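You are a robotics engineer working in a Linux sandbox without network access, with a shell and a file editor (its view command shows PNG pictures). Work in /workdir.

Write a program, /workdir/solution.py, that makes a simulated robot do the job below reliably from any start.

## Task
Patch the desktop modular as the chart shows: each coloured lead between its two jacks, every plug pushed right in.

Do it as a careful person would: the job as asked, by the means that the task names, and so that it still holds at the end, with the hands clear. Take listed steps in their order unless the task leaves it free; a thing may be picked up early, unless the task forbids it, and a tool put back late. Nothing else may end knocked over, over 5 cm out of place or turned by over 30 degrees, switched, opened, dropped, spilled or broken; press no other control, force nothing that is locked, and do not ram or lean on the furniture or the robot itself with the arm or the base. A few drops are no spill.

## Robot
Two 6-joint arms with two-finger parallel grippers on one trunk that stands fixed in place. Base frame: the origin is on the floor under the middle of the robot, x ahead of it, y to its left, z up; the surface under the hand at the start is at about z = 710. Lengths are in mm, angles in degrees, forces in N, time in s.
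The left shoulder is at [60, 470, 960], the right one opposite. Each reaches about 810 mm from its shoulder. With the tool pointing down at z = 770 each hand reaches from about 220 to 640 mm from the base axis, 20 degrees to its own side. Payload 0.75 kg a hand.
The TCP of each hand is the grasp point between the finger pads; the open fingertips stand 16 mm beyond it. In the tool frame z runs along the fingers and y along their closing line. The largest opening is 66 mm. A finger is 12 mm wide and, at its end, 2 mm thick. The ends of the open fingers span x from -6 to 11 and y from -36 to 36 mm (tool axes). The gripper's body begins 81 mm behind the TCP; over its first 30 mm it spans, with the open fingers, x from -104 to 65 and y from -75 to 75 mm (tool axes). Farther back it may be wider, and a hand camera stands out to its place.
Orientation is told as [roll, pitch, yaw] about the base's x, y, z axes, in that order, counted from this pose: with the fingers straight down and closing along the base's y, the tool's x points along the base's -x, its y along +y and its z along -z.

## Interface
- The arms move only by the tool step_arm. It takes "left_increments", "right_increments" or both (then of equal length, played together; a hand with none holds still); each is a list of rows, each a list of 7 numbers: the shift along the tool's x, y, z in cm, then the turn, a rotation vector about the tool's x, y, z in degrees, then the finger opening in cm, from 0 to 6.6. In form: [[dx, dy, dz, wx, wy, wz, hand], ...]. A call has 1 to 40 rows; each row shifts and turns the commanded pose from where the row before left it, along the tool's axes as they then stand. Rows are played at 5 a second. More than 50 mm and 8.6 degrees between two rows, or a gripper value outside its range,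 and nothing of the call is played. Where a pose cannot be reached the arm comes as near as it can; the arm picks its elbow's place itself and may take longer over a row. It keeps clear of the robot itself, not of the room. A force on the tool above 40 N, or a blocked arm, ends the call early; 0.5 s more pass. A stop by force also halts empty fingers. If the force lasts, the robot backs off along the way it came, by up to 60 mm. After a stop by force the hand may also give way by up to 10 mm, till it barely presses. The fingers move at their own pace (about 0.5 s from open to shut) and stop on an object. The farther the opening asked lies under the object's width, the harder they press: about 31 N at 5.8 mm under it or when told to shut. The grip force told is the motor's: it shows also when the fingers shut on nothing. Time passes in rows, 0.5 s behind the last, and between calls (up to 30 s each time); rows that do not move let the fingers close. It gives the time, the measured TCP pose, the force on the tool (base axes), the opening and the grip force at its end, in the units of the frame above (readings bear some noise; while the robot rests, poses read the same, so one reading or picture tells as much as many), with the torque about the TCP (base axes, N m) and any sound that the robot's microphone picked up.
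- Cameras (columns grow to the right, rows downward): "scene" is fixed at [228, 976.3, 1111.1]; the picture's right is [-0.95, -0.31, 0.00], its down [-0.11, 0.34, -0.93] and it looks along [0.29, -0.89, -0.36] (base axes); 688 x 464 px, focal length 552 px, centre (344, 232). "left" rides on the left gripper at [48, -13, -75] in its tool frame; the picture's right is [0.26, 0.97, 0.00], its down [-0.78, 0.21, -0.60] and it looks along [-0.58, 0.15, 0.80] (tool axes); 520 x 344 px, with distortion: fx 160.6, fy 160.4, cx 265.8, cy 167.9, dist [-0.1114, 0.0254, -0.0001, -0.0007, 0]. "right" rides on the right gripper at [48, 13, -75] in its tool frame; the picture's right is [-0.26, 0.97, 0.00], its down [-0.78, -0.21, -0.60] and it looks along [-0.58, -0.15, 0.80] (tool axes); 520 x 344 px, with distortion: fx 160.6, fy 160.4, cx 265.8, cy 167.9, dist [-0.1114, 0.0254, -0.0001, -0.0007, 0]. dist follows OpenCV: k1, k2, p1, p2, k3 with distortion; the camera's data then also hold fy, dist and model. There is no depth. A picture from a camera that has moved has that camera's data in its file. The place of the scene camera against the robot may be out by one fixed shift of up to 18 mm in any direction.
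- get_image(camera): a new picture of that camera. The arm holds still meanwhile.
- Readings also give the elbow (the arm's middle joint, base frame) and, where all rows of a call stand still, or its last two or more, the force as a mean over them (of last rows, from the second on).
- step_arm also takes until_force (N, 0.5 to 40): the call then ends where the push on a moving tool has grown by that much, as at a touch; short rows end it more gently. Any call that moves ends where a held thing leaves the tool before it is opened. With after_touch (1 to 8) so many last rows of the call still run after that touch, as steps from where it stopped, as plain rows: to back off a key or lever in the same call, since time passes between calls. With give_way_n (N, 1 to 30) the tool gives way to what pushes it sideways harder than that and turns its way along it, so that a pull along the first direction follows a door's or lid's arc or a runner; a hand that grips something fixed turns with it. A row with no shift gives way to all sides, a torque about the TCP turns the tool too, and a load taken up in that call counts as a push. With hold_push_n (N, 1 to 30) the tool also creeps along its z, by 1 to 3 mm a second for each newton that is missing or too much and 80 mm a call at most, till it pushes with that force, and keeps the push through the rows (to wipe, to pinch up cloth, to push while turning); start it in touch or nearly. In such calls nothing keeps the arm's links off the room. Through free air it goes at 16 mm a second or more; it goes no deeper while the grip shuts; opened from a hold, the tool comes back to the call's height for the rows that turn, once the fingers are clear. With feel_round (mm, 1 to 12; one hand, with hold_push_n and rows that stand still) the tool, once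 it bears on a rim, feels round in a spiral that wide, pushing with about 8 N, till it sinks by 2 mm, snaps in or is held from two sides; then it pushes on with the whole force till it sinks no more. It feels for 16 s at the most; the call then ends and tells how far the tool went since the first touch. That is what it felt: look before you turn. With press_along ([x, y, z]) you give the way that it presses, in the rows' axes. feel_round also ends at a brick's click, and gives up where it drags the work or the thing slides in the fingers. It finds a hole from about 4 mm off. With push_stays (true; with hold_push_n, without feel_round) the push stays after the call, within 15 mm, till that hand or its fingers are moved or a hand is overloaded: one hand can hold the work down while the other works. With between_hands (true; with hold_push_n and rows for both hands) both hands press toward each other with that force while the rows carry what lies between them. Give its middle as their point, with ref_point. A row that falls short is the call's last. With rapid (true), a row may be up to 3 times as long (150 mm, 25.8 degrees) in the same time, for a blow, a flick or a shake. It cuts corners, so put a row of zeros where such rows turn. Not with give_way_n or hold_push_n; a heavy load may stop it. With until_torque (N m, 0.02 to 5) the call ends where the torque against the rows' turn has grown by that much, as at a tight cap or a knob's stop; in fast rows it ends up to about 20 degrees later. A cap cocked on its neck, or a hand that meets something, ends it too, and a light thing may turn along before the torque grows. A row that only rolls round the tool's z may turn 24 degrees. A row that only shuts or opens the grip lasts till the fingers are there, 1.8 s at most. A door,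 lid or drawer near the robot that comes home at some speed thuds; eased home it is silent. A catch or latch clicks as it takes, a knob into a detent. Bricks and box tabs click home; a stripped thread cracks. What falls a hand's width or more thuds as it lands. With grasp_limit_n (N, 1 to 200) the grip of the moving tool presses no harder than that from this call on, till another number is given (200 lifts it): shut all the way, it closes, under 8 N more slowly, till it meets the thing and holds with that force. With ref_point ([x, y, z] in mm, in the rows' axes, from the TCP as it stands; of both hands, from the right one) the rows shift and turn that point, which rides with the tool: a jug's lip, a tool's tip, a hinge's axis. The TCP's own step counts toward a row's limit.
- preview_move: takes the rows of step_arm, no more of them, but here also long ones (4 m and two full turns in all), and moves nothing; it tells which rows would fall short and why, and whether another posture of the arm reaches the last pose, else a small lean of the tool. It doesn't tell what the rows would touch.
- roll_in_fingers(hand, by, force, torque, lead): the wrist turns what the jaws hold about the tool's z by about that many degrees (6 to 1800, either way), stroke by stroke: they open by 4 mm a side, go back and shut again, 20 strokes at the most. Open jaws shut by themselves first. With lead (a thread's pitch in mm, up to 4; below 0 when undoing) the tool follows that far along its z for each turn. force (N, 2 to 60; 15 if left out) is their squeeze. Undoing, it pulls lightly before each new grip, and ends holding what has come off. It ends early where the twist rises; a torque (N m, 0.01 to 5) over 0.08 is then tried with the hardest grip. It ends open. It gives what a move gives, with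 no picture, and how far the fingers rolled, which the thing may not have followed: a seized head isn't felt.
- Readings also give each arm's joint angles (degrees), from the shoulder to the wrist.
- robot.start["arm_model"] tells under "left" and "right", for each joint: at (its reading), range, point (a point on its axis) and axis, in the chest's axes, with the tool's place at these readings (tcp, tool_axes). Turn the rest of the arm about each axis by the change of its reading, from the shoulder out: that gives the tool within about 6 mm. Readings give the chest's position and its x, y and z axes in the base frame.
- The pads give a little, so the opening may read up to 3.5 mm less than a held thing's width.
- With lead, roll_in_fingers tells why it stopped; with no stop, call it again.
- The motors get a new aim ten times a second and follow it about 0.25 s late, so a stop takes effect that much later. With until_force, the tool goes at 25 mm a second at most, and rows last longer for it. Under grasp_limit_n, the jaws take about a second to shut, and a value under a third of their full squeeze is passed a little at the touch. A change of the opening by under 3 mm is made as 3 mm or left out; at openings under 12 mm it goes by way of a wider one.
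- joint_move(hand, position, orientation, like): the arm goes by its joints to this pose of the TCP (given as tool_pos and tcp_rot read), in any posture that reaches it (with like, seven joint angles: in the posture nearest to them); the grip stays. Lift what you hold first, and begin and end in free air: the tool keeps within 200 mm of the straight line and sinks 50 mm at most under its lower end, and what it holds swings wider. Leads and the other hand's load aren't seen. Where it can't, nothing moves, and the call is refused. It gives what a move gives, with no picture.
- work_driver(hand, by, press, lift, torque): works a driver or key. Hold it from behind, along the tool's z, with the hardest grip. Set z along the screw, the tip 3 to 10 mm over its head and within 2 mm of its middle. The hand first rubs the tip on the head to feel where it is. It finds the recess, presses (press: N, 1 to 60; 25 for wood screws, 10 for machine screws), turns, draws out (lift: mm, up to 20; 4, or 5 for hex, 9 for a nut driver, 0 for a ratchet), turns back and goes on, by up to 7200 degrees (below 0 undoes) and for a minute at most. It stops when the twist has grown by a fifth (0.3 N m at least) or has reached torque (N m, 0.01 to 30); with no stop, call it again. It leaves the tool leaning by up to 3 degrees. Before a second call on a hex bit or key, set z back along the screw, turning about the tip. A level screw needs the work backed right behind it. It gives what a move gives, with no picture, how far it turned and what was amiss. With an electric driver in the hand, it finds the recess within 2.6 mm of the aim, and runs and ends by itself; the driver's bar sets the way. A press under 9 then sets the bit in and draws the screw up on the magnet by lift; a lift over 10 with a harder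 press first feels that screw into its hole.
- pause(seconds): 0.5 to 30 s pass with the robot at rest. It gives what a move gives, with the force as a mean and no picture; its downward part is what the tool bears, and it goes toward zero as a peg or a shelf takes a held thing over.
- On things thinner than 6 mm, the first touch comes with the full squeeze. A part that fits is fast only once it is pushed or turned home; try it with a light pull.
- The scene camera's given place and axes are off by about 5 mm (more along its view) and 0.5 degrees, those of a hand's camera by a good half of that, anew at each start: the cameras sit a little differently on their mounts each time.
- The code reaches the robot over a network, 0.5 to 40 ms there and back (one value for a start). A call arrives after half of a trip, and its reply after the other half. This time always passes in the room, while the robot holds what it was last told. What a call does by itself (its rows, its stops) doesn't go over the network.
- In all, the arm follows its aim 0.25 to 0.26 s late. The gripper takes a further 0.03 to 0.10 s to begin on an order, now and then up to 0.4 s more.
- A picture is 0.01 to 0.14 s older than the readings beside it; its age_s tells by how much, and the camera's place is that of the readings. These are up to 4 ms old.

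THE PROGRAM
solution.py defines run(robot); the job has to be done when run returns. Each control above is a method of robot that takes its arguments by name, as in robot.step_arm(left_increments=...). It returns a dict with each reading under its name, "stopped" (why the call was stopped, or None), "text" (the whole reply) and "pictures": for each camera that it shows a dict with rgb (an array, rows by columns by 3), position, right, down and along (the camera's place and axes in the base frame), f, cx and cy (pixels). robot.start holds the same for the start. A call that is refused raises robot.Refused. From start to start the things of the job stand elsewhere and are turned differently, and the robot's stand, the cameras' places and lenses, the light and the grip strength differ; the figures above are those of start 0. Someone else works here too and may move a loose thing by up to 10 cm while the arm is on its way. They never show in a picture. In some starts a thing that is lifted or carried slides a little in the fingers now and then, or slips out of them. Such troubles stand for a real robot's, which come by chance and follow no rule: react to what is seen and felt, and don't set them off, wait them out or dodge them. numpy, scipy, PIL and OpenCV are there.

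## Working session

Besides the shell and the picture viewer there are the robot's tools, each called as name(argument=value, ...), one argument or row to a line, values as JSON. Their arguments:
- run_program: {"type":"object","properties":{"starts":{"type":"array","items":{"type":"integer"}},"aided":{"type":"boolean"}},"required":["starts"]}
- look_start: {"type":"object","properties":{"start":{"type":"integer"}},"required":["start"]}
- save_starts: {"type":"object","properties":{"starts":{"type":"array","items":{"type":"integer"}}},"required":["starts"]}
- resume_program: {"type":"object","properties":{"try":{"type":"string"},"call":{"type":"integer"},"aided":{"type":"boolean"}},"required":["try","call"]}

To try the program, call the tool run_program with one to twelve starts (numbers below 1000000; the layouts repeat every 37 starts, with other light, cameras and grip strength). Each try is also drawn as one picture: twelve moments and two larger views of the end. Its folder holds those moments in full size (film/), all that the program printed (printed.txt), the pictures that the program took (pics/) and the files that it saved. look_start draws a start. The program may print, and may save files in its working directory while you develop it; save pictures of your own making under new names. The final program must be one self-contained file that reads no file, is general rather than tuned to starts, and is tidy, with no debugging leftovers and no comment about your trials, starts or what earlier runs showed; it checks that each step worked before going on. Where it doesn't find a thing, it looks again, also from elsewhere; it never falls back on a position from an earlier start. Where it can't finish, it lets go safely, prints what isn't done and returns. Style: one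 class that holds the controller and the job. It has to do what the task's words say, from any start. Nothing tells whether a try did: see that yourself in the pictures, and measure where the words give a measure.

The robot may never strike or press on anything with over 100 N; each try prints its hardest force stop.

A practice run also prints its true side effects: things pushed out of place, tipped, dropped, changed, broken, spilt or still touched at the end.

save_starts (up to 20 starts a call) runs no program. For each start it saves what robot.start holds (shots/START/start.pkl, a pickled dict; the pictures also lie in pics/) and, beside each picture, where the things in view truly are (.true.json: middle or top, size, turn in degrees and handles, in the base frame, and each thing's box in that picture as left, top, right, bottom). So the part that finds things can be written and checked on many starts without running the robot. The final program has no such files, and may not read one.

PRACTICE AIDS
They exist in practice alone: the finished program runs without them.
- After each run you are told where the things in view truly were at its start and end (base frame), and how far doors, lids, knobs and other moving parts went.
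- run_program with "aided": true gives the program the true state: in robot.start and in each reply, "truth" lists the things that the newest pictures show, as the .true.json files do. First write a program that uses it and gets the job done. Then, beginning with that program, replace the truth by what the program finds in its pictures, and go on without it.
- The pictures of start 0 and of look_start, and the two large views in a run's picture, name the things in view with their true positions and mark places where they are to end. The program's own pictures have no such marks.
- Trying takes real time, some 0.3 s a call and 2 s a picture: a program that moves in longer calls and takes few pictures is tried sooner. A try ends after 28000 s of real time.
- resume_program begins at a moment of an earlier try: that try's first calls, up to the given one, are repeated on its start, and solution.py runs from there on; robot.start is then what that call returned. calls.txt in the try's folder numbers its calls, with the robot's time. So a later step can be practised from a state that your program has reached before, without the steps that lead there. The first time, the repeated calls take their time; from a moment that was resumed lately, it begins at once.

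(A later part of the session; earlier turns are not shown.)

```bash
cd /workdir && cat src/10_head.py src/20_vision.py
```

```text
"""Patch a desktop modular as its chart shows, with two arms and their hand cameras.

Lengths are in mm, angles in degrees, forces in N, all in the robot's base frame.
A pose is a pair (position, matrix whose columns are the axes).
A jack is a pair (column from the left, row from the back).
"""
import collections
import functools
import itertools
import warnings
from types import SimpleNamespace

import cv2
import numpy as np
from scipy import ndimage
from scipy.optimize import least_squares
from scipy.spatial.transform import Rotation

HANDS = ("left", "right")
SIDE = {"left": 1, "right": -1}
OTHER = {"left": "right", "right": "left"}
UP = np.array([0.0, 0.0, 1.0])

# The arms. The left one is the mirror image of the right one.
SHOULDER = np.array([60.0, -470.0, 960.0])
UPPER_ARM = np.array([59.55, 0.0, 300.0])
FOREARM, HAND_LENGTH = 300.0, 199.7
JOINT_RANGE = np.array([[-175, 175], [-104, 70], [2, 178], [-175, 175], [-105, 126], [-175, 175]], float)
MIRROR = np.diag([1.0, -1.0, 1.0])
FLANGE = np.array([[0.0, 0.0, 1.0], [0.0, 1.0, 0.0], [-1.0, 0.0, 0.0]])
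TOOL_DOWN = np.diag([-1.0, 1.0, -1.0])
WIDE_OPEN = 66.0
# How far a motor's aim has to lead its joint, against friction and weight, to turn it down and up.
LAG_DOWN = np.array([-0.12, -1.85, -0.86, -0.28, -0.28, -0.15])
LAG_UP = np.array([0.12, -0.27, 0.07, 0.22, 0.26, 0.15])
# Likely size of an arm's errors: six joint offsets, then the shift and the turn of its camera.
ERROR_SIZE = np.array([1.2, 1.0, 1.0, 2.5, 2.0, 2.5, 3, 3, 4, 0.3, 0.3, 0.3])

# The modular, in its own frame: the origin lies on the panel amid the jacks.
JACKS = [(column, row) for column in range(6) for row in range(3)]
JACK_PLACES = np.array([[(1 - row) * 42.0, (2.5 - column) * 62.0, 0.0] for column, row in JACKS])
KNOB_PLACES = np.array([[90.0, (2.5 - column) * 62.0, 0.0] for column in range(6)])
BEFORE_JACKS = KNOB_PLACES * [0, 1, 1] - [84, 0, 0]
CASE_LOW, CASE_HIGH = np.array([-72.0, -202.0, -60.0]), np.array([127.0, 202.0, 3.0])
CASE_HEIGHT = 34.0
DESK_Z = 710.0
STAND_LOW, STAND_HIGH = np.array([-400.0, -750.0, 0.0]), np.array([200.0, 750.0, 835.0])
DESK_LOW, DESK_HIGH = np.array([270.0, -700.0]), np.array([810.0, 700.0])


def turn(vector):
    """Matrix of a rotation vector."""
    return cv2.Rodrigues(np.radians(np.asarray(vector, float)))[0]


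def turn_vector(matrix):
    return Rotation.from_matrix(matrix).as_rotvec(degrees=True)


def about_x(angle):
    return turn([angle, 0, 0])


def about_y(angle):
    return turn([0, angle, 0])


def about_z(angle):
    return turn([0, 0, angle])


def unit(vector):
    vector = np.asarray(vector, float)
    return vector / np.maximum(np.linalg.norm(vector, axis=-1, keepdims=True), 1e-9)


def length(vector):
    return np.linalg.norm(vector, axis=-1)


def heading(vector):
    return np.degrees(np.arctan2(vector[1], vector[0]))


def wrap(angle):
    return (angle + 180) % 360 - 180


def swing(start, end):
    """The smallest rotation that takes one direction to another."""
    axis = np.cross(unit(start), unit(end))
    return turn(unit(axis) * np.degrees(np.arctan2(length(axis), unit(start) @ unit(end))))


def arm_frames(hand, joints):
    """Elbow, wrist, TCP and tool axes at six joint angles."""
    axes = about_z(joints[0]) @ about_y(joints[1])
    elbow = SHOULDER + axes @ UPPER_ARM
    axes = axes @ about_y(joints[2] - 90)
    wrist = elbow + FOREARM * axes[:, 0]
    axes = axes @ about_x(joints[3]) @ about_y(joints[4]) @ about_x(joints[5]) @ FLANGE
    tcp = wrist + HAND_LENGTH * axes[:, 2]
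    if hand == "left":
        return MIRROR @ elbow, MIRROR @ wrist, MIRROR @ tcp, MIRROR @ axes @ MIRROR
    return elbow, wrist, tcp, axes


def forward(hand, joints):
    return arm_frames(hand, joints)[2:]


def inverse(hand, position, axes, spare_reach=6.0, spare_angle=5.0):
    """The postures that reach a pose, with something to spare."""
    if hand == "left":
        position, axes = MIRROR @ position, MIRROR @ axes @ MIRROR
    wrist = position - HAND_LENGTH * axes[:, 2] - SHOULDER
    span, upper = length(wrist), length(UPPER_ARM)
    if not 120 < span < upper + FOREARM - spare_reach:
        return []
    rise = np.degrees(np.arcsin(wrist[2] / span))
    at_shoulder = np.degrees(np.arccos((upper ** 2 + span ** 2 - FOREARM ** 2) / (2 * upper * span)))
    at_wrist = np.degrees(np.arccos((FOREARM ** 2 + span ** 2 - upper ** 2) / (2 * FOREARM * span)))
    waist = heading(wrist)
    shoulder = 90 - rise - at_shoulder - np.degrees(np.arctan2(UPPER_ARM[0], UPPER_ARM[2]))
    elbow = 90 - rise + at_wrist - shoulder
    rest = (about_z(waist) @ about_y(shoulder + elbow - 90)).T @ axes @ FLANGE.T
    bend = np.degrees(np.arccos(np.clip(rest[0, 0], -1, 1)))
    first = np.degrees(np.arctan2(rest[1, 0], -rest[2, 0]))
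    last = np.degrees(np.arctan2(rest[0, 1], rest[0, 2]))
    postures = [np.array([waist, shoulder, elbow, first, bend, last]),
                np.array([waist, shoulder, elbow, wrap(first + 180), -bend, wrap(last + 180)])]
    return [q for q in postures
            if np.all(q > JOINT_RANGE[:, 0] + spare_angle) and np.all(q < JOINT_RANGE[:, 1] - spare_angle)]


def posed(hand, joints, position, axes):
    """The posture with a pose, next to a posture that nearly has it."""
    joints = np.array(joints, float)

    def offset(pose, origin):
        return np.concatenate([pose[0] - origin[0], 170 * cv2.Rodrigues(pose[1] @ origin[1].T)[0][:, 0]])

    for _ in range(3):
        now = forward(hand, joints)
        slopes = 10 * np.column_stack([offset(forward(hand, joints + change), now) for change in 0.1 * np.eye(6)])
        joints += np.linalg.solve(slopes.T @ slopes + 0.05 * np.eye(6), slopes.T @ offset((position, axes), now))
    return joints


def placed(hand, joints, position, point=(0, 0, 0), tolerance=1.0):
    """The posture with the same wrist angles that brings a point of the tool nearest to a position."""
    joints = np.array(joints, float)

    def place(posture):
        tcp, axes = forward(hand, posture)
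        return tcp + axes @ point

    for _ in range(8):
        now = place(joints)
        if length(position - now) < tolerance:
            break
        slopes = np.column_stack([place(joints + change) - now for change in np.eye(6)[:3]])
        joints[:3] += np.clip(np.linalg.solve(slopes.T @ slopes + 0.1 * np.eye(3), slopes.T @ (position - now)), -15, 15)
        joints[:3] = np.clip(joints[:3], [-170, -95, 22], [170, 65, 170])
    return joints


def rows_needed(start, end, stride, twist):
    """How many rows of a length and an angle lie between two poses."""
    return max(length(end[0] - start[0]) / stride, length(turn_vector(start[1].T @ end[1])) / twist)


def finger_section(opening, z):
    """Corners of the cut through one finger at a depth z along the tool."""
    back = np.clip((16 - z) / 64, 0, 1)
    xs = (-6 - 16 * back, 7 + 21 * back)
    ys = (opening / 2, opening / 2 + 2.5 + 22 * back)
    return np.array([[x, y, z] for x in xs for y in ys])


def block(xs, ys, zs):
    return np.array(list(itertools.product(xs, ys, zs)), float)


@functools.lru_cache
def finger_points(opening):
    corners = np.concatenate([finger_section(opening, z) for z in range(16, -70, -7)])
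    one = np.concatenate([corners, corners * [0, 1, 1]])
    return np.concatenate([one, one @ MIRROR])


BODY_POINTS = np.concatenate([
    block((-28, 0, 27), np.arange(-50, 51, 10), (-68, -79, -90)),
    block((-17, 0, 17), (-75, -63, 63, 75), (-68, -79, -90)),
    block((-100, -88, -74, -60), (-21, -7, 7, 21), (-96,)),
    block((-104, -82, -60), (-21, -7, 7, 21), (-108, -120, -132)),
    block((45, 55, 65), (-24, -12, 0, 12, 24), (-74, -85, -95)),
    block((-35, 0, 35), (-35, 0, 35), (-115, -140, -170, -200, -225))])


def box_distance(points, low, high):
    """Signed distance of points from a box."""
    out = np.maximum(low - points, points - high)
    return length(np.maximum(out, 0)) + np.minimum(out.max(-1), 0)


def post_distance(points, feet, radius, height):
    """Signed distance of points from the nearest of some upright posts."""
    offset = points[:, None] - feet
    out = np.stack([length(offset[..., :2]) - radius, offset[..., 2] - height], -1)
    return (length(np.maximum(out, 0)) + np.minimum(out.max(-1), 0)).min(1)


def camera_place(hand):
    return np.array([48.0, -13.0 * SIDE[hand], -74.5])


def project(view, points):
    """Pixels of points; those outside the camera's field land far off the picture."""
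    local = (np.asarray(points, float) - view.position) @ view.axes
    depth = np.maximum(local[..., 2], 1e-3)
    x, y = np.clip(local[..., 0] / depth, -4, 4), np.clip(local[..., 1] / depth, -4, 4)
    r2 = x * x + y * y
    k1, k2, p1, p2, k3 = view.distortion
    radial = 1 + r2 * (k1 + r2 * (k2 + r2 * k3))
    u = x * radial + 2 * p1 * x * y + p2 * (r2 + 2 * x * x)
    v = y * radial + 2 * p2 * x * y + p1 * (r2 + 2 * y * y)
    return np.stack([u, v], -1) * view.focal + view.centre


def rays(view, pixels):
    matrix = np.array([[view.focal[0], 0, view.centre[0]], [0, view.focal[1], view.centre[1]], [0, 0, 1]])
    flat = cv2.undistortPointsIter(np.asarray(pixels, float).reshape(-1, 1, 2), matrix, view.distortion,
                                   None, None, (3, 40, 1e-6)).reshape(-1, 2)
    return unit(np.column_stack([flat, np.ones(len(flat))]) @ view.axes.T)


def pick_up(image, pixels):
    """Values of an image at a list or table of pixels; zero off the picture."""
    table = pixels.astype(np.float32).reshape(-1, pixels.shape[-2], 2)
    values = cv2.remap(image, table, None, cv2.INTER_LINEAR)
    return values.reshape(pixels.shape[:-1] + image.shape[2:])


def level_grid(low, high, z, pitch=1.0):
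    x, y = np.meshgrid(np.arange(low[0], high[0], pitch), np.arange(low[1], high[1], pitch), indexing="ij")
    return np.stack([x, y, np.full_like(x, z)], -1)


def shifted(image, down, right):
    return cv2.warpAffine(image, np.float32([[1, 0, -right], [0, 1, -down]]), image.shape[1::-1],
                          borderMode=cv2.BORDER_REPLICATE)


def find_rings(view, low, high, z):
    """Places of the bright jack rings that a picture shows in a level rectangle."""
    grid = level_grid(low, high, z)
    pixels = project(view, grid)
    bright = cv2.GaussianBlur(np.log(pick_up(view.rgb, pixels).mean(-1) + 25), (0, 0), 0.8)
    contrast = np.sort([shifted(bright, 5.5 * c, 5.5 * s) - shifted(bright, 10.5 * c, 10.5 * s)
                        for c, s in ((np.cos(a), np.sin(a)) for a in np.arange(12) * np.pi / 6)], axis=0)
    mean = contrast.mean(0)
    free = ndimage.minimum_filter(pick_up(view.free, pixels), 21, mode="constant") > 0.99
    peaks = free & (mean == ndimage.maximum_filter(mean, 9)) & (contrast[:4].mean(0) > 0.22)
    places = []
    for i, j in zip(*np.nonzero(peaks)):
        offset = [0.5 * (a - c) / min(a - 2 * b + c, -1e-6) for a, b, c in (mean[i - 1:i + 2, j], mean[i, j - 1:j + 2])]
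        places.append(grid[i, j] + [*offset, 0])
    return np.array(places).reshape(-1, 3)


def match_grid(expected, bare, seen, reach):
    """Pair expected points with seen ones, allowing for a shift within reach and a little skew.

    Nothing should be seen at the bare points. Gives the indices into both lists and the shift of the middle.
    """
    points = np.concatenate([expected, bare])
    wanted = np.arange(len(points)) < len(expected)
    basis = np.column_stack([(points - expected.mean(0)) / 100, np.ones(len(points))])
    offsets = seen[None] - points[:, None]
    best, result = 0, ([], [], np.zeros(2))
    for anchor, index in zip(*np.nonzero(length(offsets[wanted]) <= reach)):
        field = np.tile(offsets[anchor, index], (len(points), 1))
        for radius, limit in ((80, 13), (140, 11), (400, 9), (400, 5)) if reach > 10 else ((400, 3),):
            misses = length(offsets - field[:, None])
            near = wanted & (misses.min(1) < limit) & (length(points - points[anchor]) < radius)
            normal = basis[near].T @ basis[near] + np.diag([0.05, 0.05, 1e-6])
            warp = np.linalg.solve(normal, basis[near].T @ offsets[near, misses.argmin(1)[near]])
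            field = basis @ warp
        left = length(offsets - field[:, None]).min(1)
        score = (np.sum(1 - np.minimum(left[near] / 5, 1) ** 2) - np.sum(left[~wanted] < 10)
                 - length(warp[2]) / reach - np.sum(warp[:2] ** 2) / 400)
        if score > best:
            best, result = score, (np.nonzero(near)[0], misses.argmin(1)[near], warp[2])
    return result

# The chart leans back on its stand and draws the panel at full size. In its own frame
# x runs up the sheet from the desk, y to the left and z out of the sheet.
CHART_LEAN = 30.0
CHART_DOTS = np.concatenate([JACK_PLACES, KNOB_PLACES * [0.955, 1, 1]]) * 0.99 + [140, 0, 0]
CHART_LOW, CHART_HIGH = np.array([0.0, -211.0, -200.0]), np.array([304.0, 211.0, 0.0])

# Colours as (log red - log green, log blue - log green) against white.
COLOURS = {"yellow": (0.12, -0.64), "orange": (0.49, -0.45), "red": (0.66, -0.12),
           "purple": (0.27, 0.46), "blue": (-0.24, 0.36), "green": (-0.36, -0.35)}
WOOD = np.array([0.26, -0.38])

# A plug, along its axis from its middle toward its tip.
PLUG_BACK, BARREL_BACK, BARREL_MIDDLE, PLUG_TIP = -41.0, -29.0, -13.5, 40.0
BARREL_RADIUS = 7.0
GRIP_AT = -19.0
PLUG_OPENING = 26.0
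PLUG_POINTS = np.arange(-40, 41, 10.0)
# How deep the tip is in a jack when the plug rests on the contact spring, and when it is home.
RESTING, HOME = 19.0, 30.0
# How far apart two jacks may be for one lead, and how far from a jack a lead's loose end can stay.
LEAD_SPAN, LEAD_DRAG = 275.0, 310.0


def tint(rgb):
    logs = np.log(rgb + 10)
    return np.stack([logs[..., 0] - logs[..., 1], logs[..., 2] - logs[..., 1]], -1)


def colour_map(tints, colour, wood=None):
    """From 0 to 1, how much tints are a lead's colour rather than another's, grey or wood."""
    wanted = np.array(COLOURS[colour])
    rivals = [np.array(value) for name, value in COLOURS.items() if name != colour] + [np.zeros(2)]
    ramps = [1.2 * ((tints - rival) @ (wanted - rival)) / np.sum((wanted - rival) ** 2) for rival in rivals]
    for rival in () if wood is None else (wood, 1.4 * wood):
        gap = max(length(wanted - rival), 0.15)
        ramps.append(((tints - rival) @ unit(wanted - rival) - 0.015) / (gap * np.clip(2 * gap, 0.55, 0.85)))
    return np.clip(np.min(ramps, axis=0), 0, 1).astype(np.float32)


def plug_template():
    """Sample points on and beside a plug, as (along, across, toward the camera), and their groups."""
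    def on(along, radius, across):
        return [(s, x * radius, radius * np.sqrt(1 - x * x)) for s in along for x in across]

    def beside(along, across):
        return [(s, x * side, 0) for s in along for x in across for side in (-1, 1)]

    barrel, shaft = np.linspace(-27.5, 0.5, 8), np.linspace(15, 38, 6)
    groups = {"barrel": on(barrel, 7, (-0.8, -0.4, 0, 0.4, 0.8)), "by barrel": beside(barrel, (8.5, 11)),
              "relief": on((-39, -36, -33, -31), 4, (-0.5, 0, 0.5)), "by relief": beside((-39, -36), (6.5, 9)),
              "cable": on((-44, -48, -52), 2.5, (-0.4, 0.4)), "by cable": beside((-46, -51), (5.5,)),
              "collar": on((4, 7, 10), 5, (-0.6, 0, 0.6)),
              "shaft": on(shaft, 3.2, (-0.5, 0, 0.5)), "by shaft": beside(shaft, (5.5, 7.5)) + on((43, 46), 2, (-0.5, 0.5))}
    members = np.repeat(np.eye(len(groups)), [len(group) for group in groups.values()], axis=0)
    return list(groups), np.concatenate(list(groups.values())), members / members.sum(0)


PARTS, TEMPLATE, PART_MEANS = plug_template()


def plug_outline():
    """Pairs of points just inside and just outside a plug's edges, with their weights."""
    pairs = []
    for along, radius, weight in ((np.linspace(-12, 0, 5), 7.0, 0.25), ((4.5, 7, 9.5), 5.3, 0.1),
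                                  (np.linspace(18, 35, 6), 3.0, 0.25)):
        pairs += [((s, side * (radius - 0.6), 0), (s, side * (radius + 0.6), 0), weight / 2 / len(along))
                  for s in along for side in (-1, 1)]
    for s, radius, weight in ((1.5, 7.0, 0.2), (11.5, 5.3, 0.05), (39.5, 2.6, 0.15)):
        pairs += [((s - 0.8, x * radius, radius * np.sqrt(1 - x * x)), (s + 0.8, x * radius, radius * np.sqrt(1 - x * x)),
                   weight / 5) for x in np.linspace(-0.6, 0.6, 5)]
    return [np.array(column, float) for column in zip(*pairs)]


INSIDE, OUTSIDE, EDGE_WEIGHTS = plug_outline()
PAINTED = np.array([(s, x, np.sqrt(49 - x * x)) for s in np.linspace(-27, 0.5, 12) for x in (-3.5, 0, 3.5)])
UNPAINTED = np.array([(s, x, 6) for s in (4, 6, 8) for x in (-3, 0, 3)] + [(s, 0, 1) for s in (-38, -40)]
                     + [(s, x, 0) for s in (-9, -4) for x in (-8.5, 8.5)], float)


def on_plugs(view, centres, axes, points):
    """Pixels of points given as (along, across, toward the camera), for many plug poses."""
    across = unit(np.cross(axes, centres - view.position))
    return project(view, centres[:, None] + points @ np.stack([axes, across, np.cross(axes, across)], 1))


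def near_plug_evidence(view, centres, axes):
    """For a plug close to the camera: how well its barrel's colour and its edges are seen."""
    paint = [pick_up(view.cues[..., 1], on_plugs(view, centres, axes, points)).mean(1) for points in (PAINTED, UNPAINTED)]
    inside, outside = (pick_up(view.logs, on_plugs(view, centres, axes, points)) for points in (INSIDE, OUTSIDE))
    return paint[0] - paint[1], np.tanh(length(inside - outside) / 0.6) @ EDGE_WEIGHTS


def sample_plug(view, centres, axes):
    """For many plug poses: by part, how much of it is in sight and the mean of each of the picture's cues."""
    values = pick_up(view.cues, on_plugs(view, centres, axes, TEMPLATE))
    sight = values[..., 0] @ PART_MEANS
    means = [(values[..., k] * values[..., 0]) @ PART_MEANS / (sight + 1e-3) for k in range(1, values.shape[-1])]
    return [dict(zip(PARTS, table.T)) for table in [sight] + means]


def loose_plug_evidence(view, centres, axes):
    """How well a picture shows a painted barrel, a dark relief and a bare shaft, and how much of them it sees."""
    sight, paint, grey, light = sample_plug(view, centres, axes)

    def seen(*parts):
        return np.minimum(2.5 * np.min([sight[part] for part in parts], axis=0), 1)

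    barrel = paint["barrel"] - 0.8 * paint["by barrel"] - 0.4 * paint["collar"] - 0.3 * paint["shaft"]
    darker = 0.6 * light["barrel"] + 0.4 * np.minimum(light["by relief"], light["barrel"] + 0.4) - light["relief"]
    relief = np.tanh(darker / 0.6) + 0.6 * paint["cable"] - 0.9 * paint["by cable"] - 0.3 * paint["relief"]
    metal = (0.35 * grey["collar"] + 0.65 * grey["shaft"] - grey["by shaft"]
             + 0.5 * grey["by shaft"] * np.tanh((light["shaft"] - light["by shaft"]) / 0.4))
    return (barrel * seen("barrel", "by barrel"), relief * seen("barrel", "relief", "by relief"),
            metal * seen("collar", "shaft", "by shaft"), seen("barrel", "by barrel"))


def loose_plug_score(views, centres, axes):
    barrel, relief, metal, seen = np.sum([loose_plug_evidence(view, centres, axes) for view in views], axis=0)
    return (barrel + 0.4 * relief + 0.5 * metal) / np.maximum(seen, 0.5 * len(views) + 0.5)


def climb(score, start, spread, rounds=7, tries=160):
    """Maximise a score of many parameter sets by sampling ever closer around the best."""
    draws = np.random.default_rng(0).standard_normal((rounds, tries, len(start)))
    draws[:, 0] = 0
    best, spread = np.array(start, float), np.array(spread, float)
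    for draw in draws:
        values = best + draw * spread
        scores = score(values)
        leaders = values[np.argsort(-scores)[:tries // 10]]
        best, spread = leaders[:4].mean(0), 0.35 * spread + 0.65 * leaders.std(0)
    return best, float(score(best[None])[0])


def direction(yaw, pitch):
    yaw, pitch = np.radians(yaw), np.radians(pitch)
    return np.stack([np.cos(yaw) * np.cos(pitch), np.sin(yaw) * np.cos(pitch), np.sin(pitch) + 0 * yaw], -1)


def hold_axes(axis, outward, tilt):
    """Tool axes for holding a plug from the outward side, with the hand leaning toward its cable by a tilt."""
    sin, cos = np.sin(np.radians(tilt)), np.cos(np.radians(tilt))
    x, z = cos * axis + sin * outward, sin * axis - cos * outward
    return np.column_stack([x, np.cross(z, x), z])


def hold_at(centre, axis):
    """How a plug with about this centre and axis in the tool's frame lies between the fingers."""
    tilt = np.degrees(np.arctan2(axis[2], axis[0]))
    centre, axis = centre * [1, 0, 1], direction(0.0, tilt)
    return SimpleNamespace(pad=centre + GRIP_AT * axis, axis=axis, centre=centre, values=np.array([tilt, 0.0, 0, 0, 0]))


def make_hold(tilt, standing):
    """How a plug is to lie in the tool's frame when it is taken off the desk, or out of a jack."""
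    reach = 8.0 if standing else 16 - (6.5 - 6 * np.sin(np.radians(abs(tilt)))) / np.cos(np.radians(tilt))
    axis = direction(0.0, tilt)
    return hold_at(reach * UP - GRIP_AT * axis, axis)
```

```bash
cd /workdir && cat src/30_class.py
```

```text
class GiveUp(Exception):
    """A step could not be done."""


class Patcher:
    """Controller of both arms, and the job."""

    def __init__(self, robot):
        self.robot = robot
        self.sounds = []
        self.take(robot.start)
        self.command = {hand: self.read_pose(hand) for hand in HANDS}
        self.sag = {hand: np.zeros(6) for hand in HANDS}
        self.grip = {hand: WIDE_OPEN for hand in HANDS}
        self.errors = {hand: np.zeros(12) for hand in HANDS}
        self.panel = np.array([410.0, 0.0, DESK_Z + CASE_HEIGHT, 0.0])
        self.ring_views = []
        self.chart = None
        self.white = {}
        self.held = {hand: None for hand in HANDS}
        self.parked = set()
        self.wiring = {}
        self.standing = {}
        self.seated = set()
        self.last_seen = {}
        self.setbacks = collections.Counter()

    # ---- Where the arms are

    def read_pose(self, hand):
        axes = Rotation.from_euler("xyz", self.reading[hand + "_tcp_rot"], degrees=True).as_matrix() @ TOOL_DOWN
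        return np.array(self.reading[hand + "_tool_pos"], float), axes

    def take(self, reply):
        """Keep a reply. The joint angles are refined by the pose, which is read more finely."""
        self.reading = reply
        self.read_joints = {hand: posed(hand, np.delete(reply[hand + "_joint angles"], 2), *self.read_pose(hand))
                            for hand in HANDS}
        if reply.get("heard"):
            self.sounds.append(str(reply["heard"]))

    def joints(self, hand):
        return self.read_joints[hand] + self.errors[hand][:6]

    @staticmethod
    def corrected(hand, joints, offsets, position, axes):
        """A pose on the hand as read, moved to where the joint offsets put it."""
        read_tcp, read_axes = forward(hand, joints)
        true_tcp, true_axes = forward(hand, joints + offsets)
        change = true_axes @ read_axes.T
        return true_tcp + change @ (position - read_tcp), change @ axes

    def pose(self, hand):
        return forward(hand, self.joints(hand))

    def point_of(self, hand, point):
        tcp, axes = self.pose(hand)
        return tcp + axes @ point

    def force(self, hand):
        return np.array(self.reading[hand + "_ft_force"], float)

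    def opening(self, hand):
        return self.reading[hand + "_opening"]

    # ---- What stands in their way

    def to_panel(self, points):
        return (points - self.panel[:3]) @ about_z(self.panel[3])

    def from_panel(self, points):
        return points @ about_z(self.panel[3]).T + self.panel[:3]

    def jack_place(self, jack):
        return self.from_panel(JACK_PLACES[JACKS.index(jack)])

    def desk_z(self):
        return self.panel[2] - CASE_HEIGHT

    def chart_frame(self, x, y, yaw):
        return np.array([x, y, self.desk_z()]), about_z(yaw) @ about_y(CHART_LEAN - 90)

    def chart_distance(self, points):
        origin, axes = self.chart_frame(*(self.chart or (max(self.panel[0] + 140, 580), self.panel[1], 0)))
        spare = np.array([0, 0 if self.chart else 60, 0])
        return box_distance((points - origin) @ axes, CHART_LOW - spare, CHART_HIGH + spare)

    def room_distance(self, points, but=None):
        """Distance of each point from the furniture, the modular, the chart and the plugs in all jacks but one."""
        local = self.to_panel(points)
        distances = [points[:, 2] - self.desk_z(), box_distance(points, STAND_LOW, STAND_HIGH), self.chart_distance(points),
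                     box_distance(local, CASE_LOW, CASE_HIGH), post_distance(local, KNOB_PLACES, 13, 20),
                     self.plug_distance(points, but)]
        return np.min(distances, axis=0)

    def plug_distance(self, points, but=None, radius=BARREL_RADIUS, rise=0.0):
        """Distance of each point from the plugs in the jacks, or from a wider space for their cables."""
        jacks = [jack for jack in self.standing if jack != but]
        if not jacks:
            return np.full(len(points), 1000.0)
        heights = [PLUG_TIP - PLUG_BACK - self.depth_in(jack) + rise for jack in jacks]
        return post_distance(self.to_panel(points), JACK_PLACES[[JACKS.index(jack) for jack in jacks]], radius, heights)

    def depth_in(self, jack):
        return HOME if jack in self.seated else RESTING

    def clearance(self, hand, joints):
        """How far a hand and what it holds are from everything else."""
        tcp, axes = forward(hand, joints)
        hold = self.held[hand]
        load = [hold.centre + PLUG_POINTS[:, None] * hold.axis] if hold else []
        points = np.concatenate([finger_points(self.grip[hand]), BODY_POINTS] + load)
        return self.room_distance(points @ axes.T + tcp).min()

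    # ---- Moving

    def play(self, hand, poses, rest=0):
        """Move the commanded pose through some poses, a row for each; tell whether it went all the way."""
        self.parked.discard(hand)
        rows, (position, axes) = [], self.command[hand]
        for end in poses + poses[-1:] * rest:
            count = int(rows_needed((position, axes), end, 48, 8.2)) + 1
            twist = turn_vector(axes.T @ end[1]) / count
            for _ in range(count):
                rows.append(np.array([*(axes.T @ (end[0] - position) / count / 10), *twist, self.grip[hand] / 10]).tolist())
                axes = axes @ turn(twist)
            position, axes = end
        for first in range(0, len(rows), 40):
            self.take(self.robot.step_arm(**{hand + "_increments": rows[first:first + 40]}))
            if self.reading["stopped"] or "out of reach" in self.reading["text"]:
                self.command[hand] = self.read_pose(hand)
                return False
        self.command[hand] = poses[-1]
        return True

    def set_grip(self, hand, opening, rest=2):
        self.grip[hand] = opening
        return self.play(hand, [self.command[hand]], rest)

    def go(self, hand, way, stride=35.0, rest=0):
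        """Follow some postures at an even pace, aiming each motor ahead by what its joint lags."""
        way = np.array([self.joints(hand), *way])
        poses = [forward(hand, joints) for joints in way]
        marks = np.cumsum([0] + [1e-6 + rows_needed(*pair, stride, 7) for pair in zip(poses, poses[1:])])
        stops = np.linspace(0, marks[-1], int(marks[-1]) + 2)
        way = np.column_stack([np.interp(stops, marks, angles) for angles in way.T]) - self.errors[hand][:6]
        lag = posed(hand, way[0], *self.command[hand]) - way[0]
        aims = []
        for joints, change in zip(way[1:], np.diff(way, axis=0)):
            lag = np.where(np.abs(change) < 0.02, lag, np.where(change > 0, LAG_UP, LAG_DOWN) + self.sag[hand])
            aims.append(forward(hand, joints + lag))
        return self.play(hand, aims, rest)

    def shift(self, hand, *changes, stride=15.0, rest=0):
        """Move the tool in straight lines without turning it."""
        way, (position, axes) = [self.joints(hand)], self.pose(hand)
        for change in changes:
            count = int(length(change) / 15) + 1
            for _ in range(count):
                position = position + change / count
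                way.append(posed(hand, way[-1], position, axes))
        return self.go(hand, way[1:], stride, rest)

    def relax(self, hand):
        """Stop pressing on anything."""
        return self.play(hand, [forward(hand, self.read_joints[hand] + (LAG_UP + LAG_DOWN) / 2)])

    def creep(self, hand, point, target, wrist=None, stride=12.0):
        """Move a point of the tool by the three big joints; the wrist, which moves in jerks, is left alone unless given."""
        goal = self.joints(hand)
        goal[3:] = goal[3:] if wrist is None else wrist
        goal = placed(hand, goal, target, point, 0.05)
        return goal if self.go(hand, [goal], stride) else None

    def guide(self, hand, point, target, wrist=None, tolerance=1.5):
        """Bring a point of the tool to a target in free air, learning how much the arm sags there."""
        for attempt in range(4):
            goal = self.creep(hand, point, target, None if attempt else wrist)
            if goal is None or length(self.force(hand)) > 28:
                self.relax(hand)
                return False
            self.sag[hand][:3] = np.clip(self.sag[hand] + 0.5 * (goal - self.joints(hand)), -0.6, 0.6)[:3]
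            miss = length((target - self.point_of(hand, point)) * [1, 1, 0.5])
            if miss < tolerance:
                break
        return miss < 3 * tolerance

    def lower(self, hand, point, aim, depths, lag, steer=True):
        """Lower a point of the tool through some depths below an aim until it lags; gives the depth that it reached."""
        for depth in depths:
            now = self.point_of(hand, point)
            spot = aim if steer and now[2] > aim[2] + 0.5 else now
            moved = self.creep(hand, point, np.array([*spot[:2], aim[2] - depth]), stride=3) is not None
            reached = aim[2] - self.point_of(hand, point)[2]
            if not moved or depth - reached > lag:
                break
        return reached

    def wrist_for(self, hand, point, target, axes):
        """The wrist angles that the arm needs to have the tool's axes so when a point of it is at a target."""
        return posed(hand, self.joints(hand), target - axes @ point, axes)[3:]

    def swing_to(self, hand, joints):
        """Go to a posture by the joints, for a wrist that has come out of its straight pose the wrong way round."""
        joints = joints - self.errors[hand][:6]
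        position, axes = forward(hand, joints)
        with warnings.catch_warnings():
            warnings.simplefilter("ignore")
            angles = Rotation.from_matrix(axes @ TOOL_DOWN).as_euler("xyz", degrees=True)
        try:
            self.take(self.robot.joint_move(hand=hand, position=position.tolist(), orientation=angles.tolist(),
                                            like=np.insert(joints, 2, 0).tolist()))
        except self.robot.Refused:
            return False
        self.command[hand] = self.read_pose(hand) if self.reading["stopped"] else (position, axes)
        return not self.reading["stopped"]

    def way_over(self, hand, start, goal, level, back):
        """Postures that take the TCP up to a level, straight across as the wrist turns evenly, and down."""
        ends = [forward(hand, joints)[0] for joints in (start, goal)]
        tops = [end + max(level - end[2], 0) * UP for end in ends]
        count = int(max(2, np.ceil(np.abs((goal - start) / [7, 7, 7, 14, 10, 18]).max())))
        return [placed(hand, start + (goal - start) * share,
                       tops[0] + (tops[1] - tops[0]) * share - [back * np.sin(np.pi * share), 0, 0])
                for share in np.linspace(0, 1, count + 1)]

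    def travel(self, hand, goal, margin=45.0):
        """Go to a posture through free air, by the lowest way that keeps a margin."""
        self.sag[hand] = np.zeros(6)
        for attempt in range(3):
            start = self.joints(hand)
            ways = [self.way_over(hand, start, goal, level, back)
                    for level, back in ((0, 0), (860, 0), (900, 0), (900, 50), (940, 0), (950, 70), (1000, 40), (1060, 80))]
            rooms = [min(margin + 20 * attempt, *(self.clearance(hand, joints) for joints in way)) for way in ways]
            if max(rooms) < 10:
                return False
            went = self.go(hand, ways[int(np.argmax(rooms))] + [goal], 25 if self.held[hand] else 35, rest=2)
            if went and (np.abs(self.joints(hand) - goal).max() < 8 or self.swing_to(hand, goal)):
                return True
        return False

    # ---- Looking

    def place_camera(self, view, errors):
        tcp, axes = view.tool = self.corrected(view.hand, view.joints, errors[:6], *view.read_tool)
        view.position, view.axes = tcp + axes @ (view.mount[0] + errors[6:9]), axes @ view.mount[1] @ turn(errors[9:])

    def picture(self, hand):
        """A picture from a hand's camera, with its true place and the part that the fingers leave free."""
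        shot = self.robot.get_image(camera=hand)["pictures"][hand]
        u, _, v = np.linalg.svd(np.array([shot["right"], shot["down"], shot["along"]], float).T)
        tcp, axes = self.read_pose(hand)
        view = SimpleNamespace(hand=hand, rgb=np.asarray(shot["rgb"], np.float32), joints=self.read_joints[hand],
                               read_tool=(tcp, axes), mount=((shot["position"] - tcp) @ axes, axes.T @ u @ v),
                               focal=np.array([shot["f"], shot.get("fy", shot["f"])]),
                               centre=np.array([shot["cx"], shot["cy"]]),
                               distortion=np.array(shot.get("dist", np.zeros(5)), float))
        self.place_camera(view, self.errors[hand])
        view.free = self.free_of_fingers(view, self.opening(hand))
        return view

    @staticmethod
    def free_of_fingers(view, opening):
        hidden = np.zeros(view.rgb.shape[:2], np.uint8)
        tcp, axes = view.tool
        for flip in (np.eye(3), MIRROR):
            for z in range(16, -70, -4):
                corners = np.concatenate([finger_section(opening, z), finger_section(opening, z - 4)])
                if z < -42:
                    corners = np.concatenate([corners, corners + [2, 22, 0], corners + [2, 45, 0]])
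                pixels = np.clip(project(view, corners @ flip @ axes.T + tcp), -2000, 2000)
                cv2.fillConvexPoly(hidden, cv2.convexHull(pixels.astype(np.int32)), 1)
        return 1 - cv2.dilate(hidden, np.ones((9, 9))).astype(np.float32)

    def look_posture(self, hand, eye, target, spins, margin=45.0):
        """A posture with the camera at the eye and the target in the free part of its picture."""
        sight = np.array([-0.12, 0.1 * SIDE[hand], 1.0])
        now = self.joints(hand)
        for spin in spins:
            axes = about_z(spin) @ TOOL_DOWN
            axes = swing(axes @ sight, target - eye) @ axes
            found = [q for q in inverse(hand, eye - axes @ camera_place(hand), axes)
                     if self.clearance(hand, q) > margin]
            if found:
                return min(found, key=lambda q: np.abs(q - now).sum())
        return None

    def look(self, hand, eye, target, spin=0.0, margin=45.0):
        """Take a picture of a target from about that eye; None if the hand can't get there."""
        self.park(OTHER[hand])
        eye, target = np.array(eye, float), np.array(target, float)
        inward = unit((SHOULDER * [1, -SIDE[hand], 1] - eye) * [1, 1, 0])
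        for back in (0, 30, 60, 100, 150):
            posture = self.look_posture(hand, eye + back * (inward + 0.3 * UP), target,
                                        [spin + more for more in (0, 20, -20, 45, -45)], margin)
            if posture is not None and self.travel(hand, posture):
                return self.picture(hand)
        return None

    def park(self, hand):
        home = np.array([330.0, 430.0 * SIDE[hand], 990.0])
        if hand not in self.parked and self.travel(hand, min(inverse(hand, home, TOOL_DOWN), key=lambda q: abs(q[3]))):
            self.parked.add(hand)

    # ---- The panel, and the arms' errors

    def match_rings(self, view, reach):
        """Match the jacks to the rings of a picture, within a reach of where they are expected."""
        self.place_camera(view, self.errors[view.hand])
        expected = self.from_panel(JACK_PLACES)
        rings = find_rings(view, expected.min(0) - reach - 60, expected.max(0) + reach + 30, self.panel[2])
        view.jacks, view.pixels = [], np.zeros((0, 2))
        if len(rings):
            bare = self.from_panel(BEFORE_JACKS)
            jacks, matches, view.shift = match_grid(expected[:, :2], bare[:, :2], rings[:, :2], reach)
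            view.jacks, view.pixels = jacks, project(view, rings[matches])
        return len(view.jacks)

    def ring_misses(self, view):
        self.place_camera(view, self.errors[view.hand])
        return project(view, self.from_panel(JACK_PLACES[view.jacks])) - view.pixels

    def adjust(self):
        """Fit the panel's place and both arms' errors to all rings seen so far."""
        def misses(values):
            self.panel, self.errors = values[:4], {"left": values[4:16], "right": values[16:]}
            priors = [self.errors[hand] / ERROR_SIZE for hand in HANDS] + [[(self.panel[2] - DESK_Z - CASE_HEIGHT) / 3]]
            return np.concatenate(priors + [self.ring_misses(view).ravel() / 0.5 for view in self.ring_views])

        start = np.concatenate([self.panel, self.errors["left"], self.errors["right"]])
        misses(least_squares(misses, start, loss="soft_l1", max_nfev=15).x)

    def learn_from(self, view):
        """Add the rings of a picture to the fit, unless they disagree with the others."""
        before = self.panel, self.errors
        self.ring_views.append(view)
        self.adjust()
        if (self.match_rings(view, 4) >= 5 and np.all(np.abs(self.errors[view.hand]) < 5 * ERROR_SIZE)
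                and all(np.median(length(self.ring_misses(seen))) < 1.0 for seen in self.ring_views)):
            return True
        self.ring_views.pop()
        self.panel, self.errors = before
        return False

    def find_panel(self, hand, offsets):
        """Look for the whole field of jacks with one hand."""
        known = bool(self.ring_views)
        middle = self.panel[:3].copy()
        for x, y in offsets:
            target = middle + [x, y * SIDE[hand], 0]
            view = self.look(hand, target + [-60, 70 * SIDE[hand], 290], target)
            if view and self.match_rings(view, 100 if known else 250) >= 16:
                if not known:
                    self.panel = self.panel + [*view.shift, 0, 0]
                if self.learn_from(view):
                    return True
        return False

    def calibrate(self, hand):
        """Look at the jacks from all sorts of postures to learn the errors of an arm."""
        side = np.array([1, SIDE[hand], 1])
        offsets = itertools.cycle([(x, y) for y in (0, -90, 90) for x in (20, 80, -40)])
        before = self.panel, self.errors, self.ring_views
        for _ in range(3):
            self.panel, self.errors, self.ring_views = *before[:2], list(before[2])
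            if not self.find_panel(hand, itertools.islice(offsets, 9)):
                continue
            for eye, y, spin in [((-60, 90, 250), 30, -20), ((-20, 60, 190), 40, 45), ((-150, 110, 170), 60, 0),
                                 ((-110, 230, 170), 70, -60), ((20, 200, 190), 80, -110), ((-50, 110, 180), 90, -170),
                                 ((-130, 20, 190), 20, 170), ((-70, 170, 170), 90, 100)]:
                view = self.look(hand, self.from_panel(side * eye), self.from_panel(side * [0, y, 0]), spin * SIDE[hand])
                for reach in (14, 34) if view else ():
                    if self.match_rings(view, reach) >= 6 and self.learn_from(view):
                        break
            views = [view for view in self.ring_views if view.hand == hand and self.match_rings(view, 4) >= 5]
            if len(views) >= 6:
                self.ring_views = before[2] + views
                self.adjust()
                self.white[hand] = self.panel_tint(views)
                return
        raise GiveUp(f"the {hand} arm could not be calibrated on the modular's jacks")

    def panel_tint(self, views):
        """The tint that a camera gives to the grey panel."""
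        spots = self.from_panel(level_grid((-50, -170), (50, 170), 0, 4).reshape(-1, 3))
        seen = np.concatenate([pick_up(view.rgb, project(view, spots))[pick_up(view.free, project(view, spots)) > 0.99]
                               for view in views])
        return np.median(tint(seen), axis=0)

    def tints(self, view):
        return tint(cv2.GaussianBlur(view.rgb, (0, 0), 0.6)) - self.white[view.hand]

    # ---- The chart

    def locate_chart(self, views):
        """Place of the chart, from its printed dots."""
        maps = []
        for view in views:
            dark = -np.log(view.rgb.min(-1) + 30)
            maps.append((cv2.GaussianBlur(dark, (0, 0), 1.5) - cv2.GaussianBlur(dark, (0, 0), 6)) * view.free)

        def score(places):
            yaw = np.radians(places[:, 2:])
            sheet = CHART_DOTS @ about_y(CHART_LEAN - 90).T
            dots = np.stack([places[:, :1] + sheet[:, 0] * np.cos(yaw) - sheet[:, 1] * np.sin(yaw),
                             places[:, 1:2] + sheet[:, 0] * np.sin(yaw) + sheet[:, 1] * np.cos(yaw),
                             self.desk_z() + sheet[:, 2] + 0 * yaw], -1)
            return sum(np.minimum(pick_up(dotted, project(view, dots)), 0.4).mean(1) for view, dotted in zip(views, maps))

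        places = block(np.arange(120, 400, 5) + self.panel[0], np.arange(-130, 131, 5) + self.panel[1], range(-12, 13, 3))
        return tuple(climb(score, places[score(places).argmax()], (3, 3, 1.5))[0])

    def chart_wiring(self, views, place):
        """The jacks that the chart marks with each colour."""
        origin, axes = self.chart_frame(*place)
        spots = (CHART_DOTS[:len(JACKS), None] + block((-3, 0, 3), (-3, 0, 3), (0,))) @ axes.T + origin
        seen = np.array([pick_up(view.free, project(view, spots)).min(1) > 0.99 for view in views])
        tints = np.array([pick_up(self.tints(view), project(view, spots)).mean(1) for view in views])
        tints = (tints * seen[..., None]).sum(0) / np.maximum(seen.sum(0), 1)[:, None]
        wiring = {}
        for jack, value in zip(JACKS, tints):
            if length(value) > 0.25:
                wiring.setdefault(max(COLOURS, key=lambda name: unit(COLOURS[name]) @ value), []).append(jack)
        return wiring if seen.any(0).all() and wiring and all(len(pair) == 2 for pair in wiring.values()) else None

    def read_chart(self):
        views = []
        for hand, y, z in [(hand, y, z) for y, z in ((30, 860), (-60, 890), (90, 840)) for hand in HANDS[::-1]]:
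            y = self.panel[1] + y * SIDE[hand]
            view = self.look(hand, [440, y + 30 * SIDE[hand], 1010], [740, y, z])
            views += [view] if view else []
            if len(views) >= 2:
                place = self.locate_chart(views)
                wiring = self.chart_wiring(views, place)
                if wiring:
                    self.chart = place
                    return wiring
        raise GiveUp("the chart could not be read")
```

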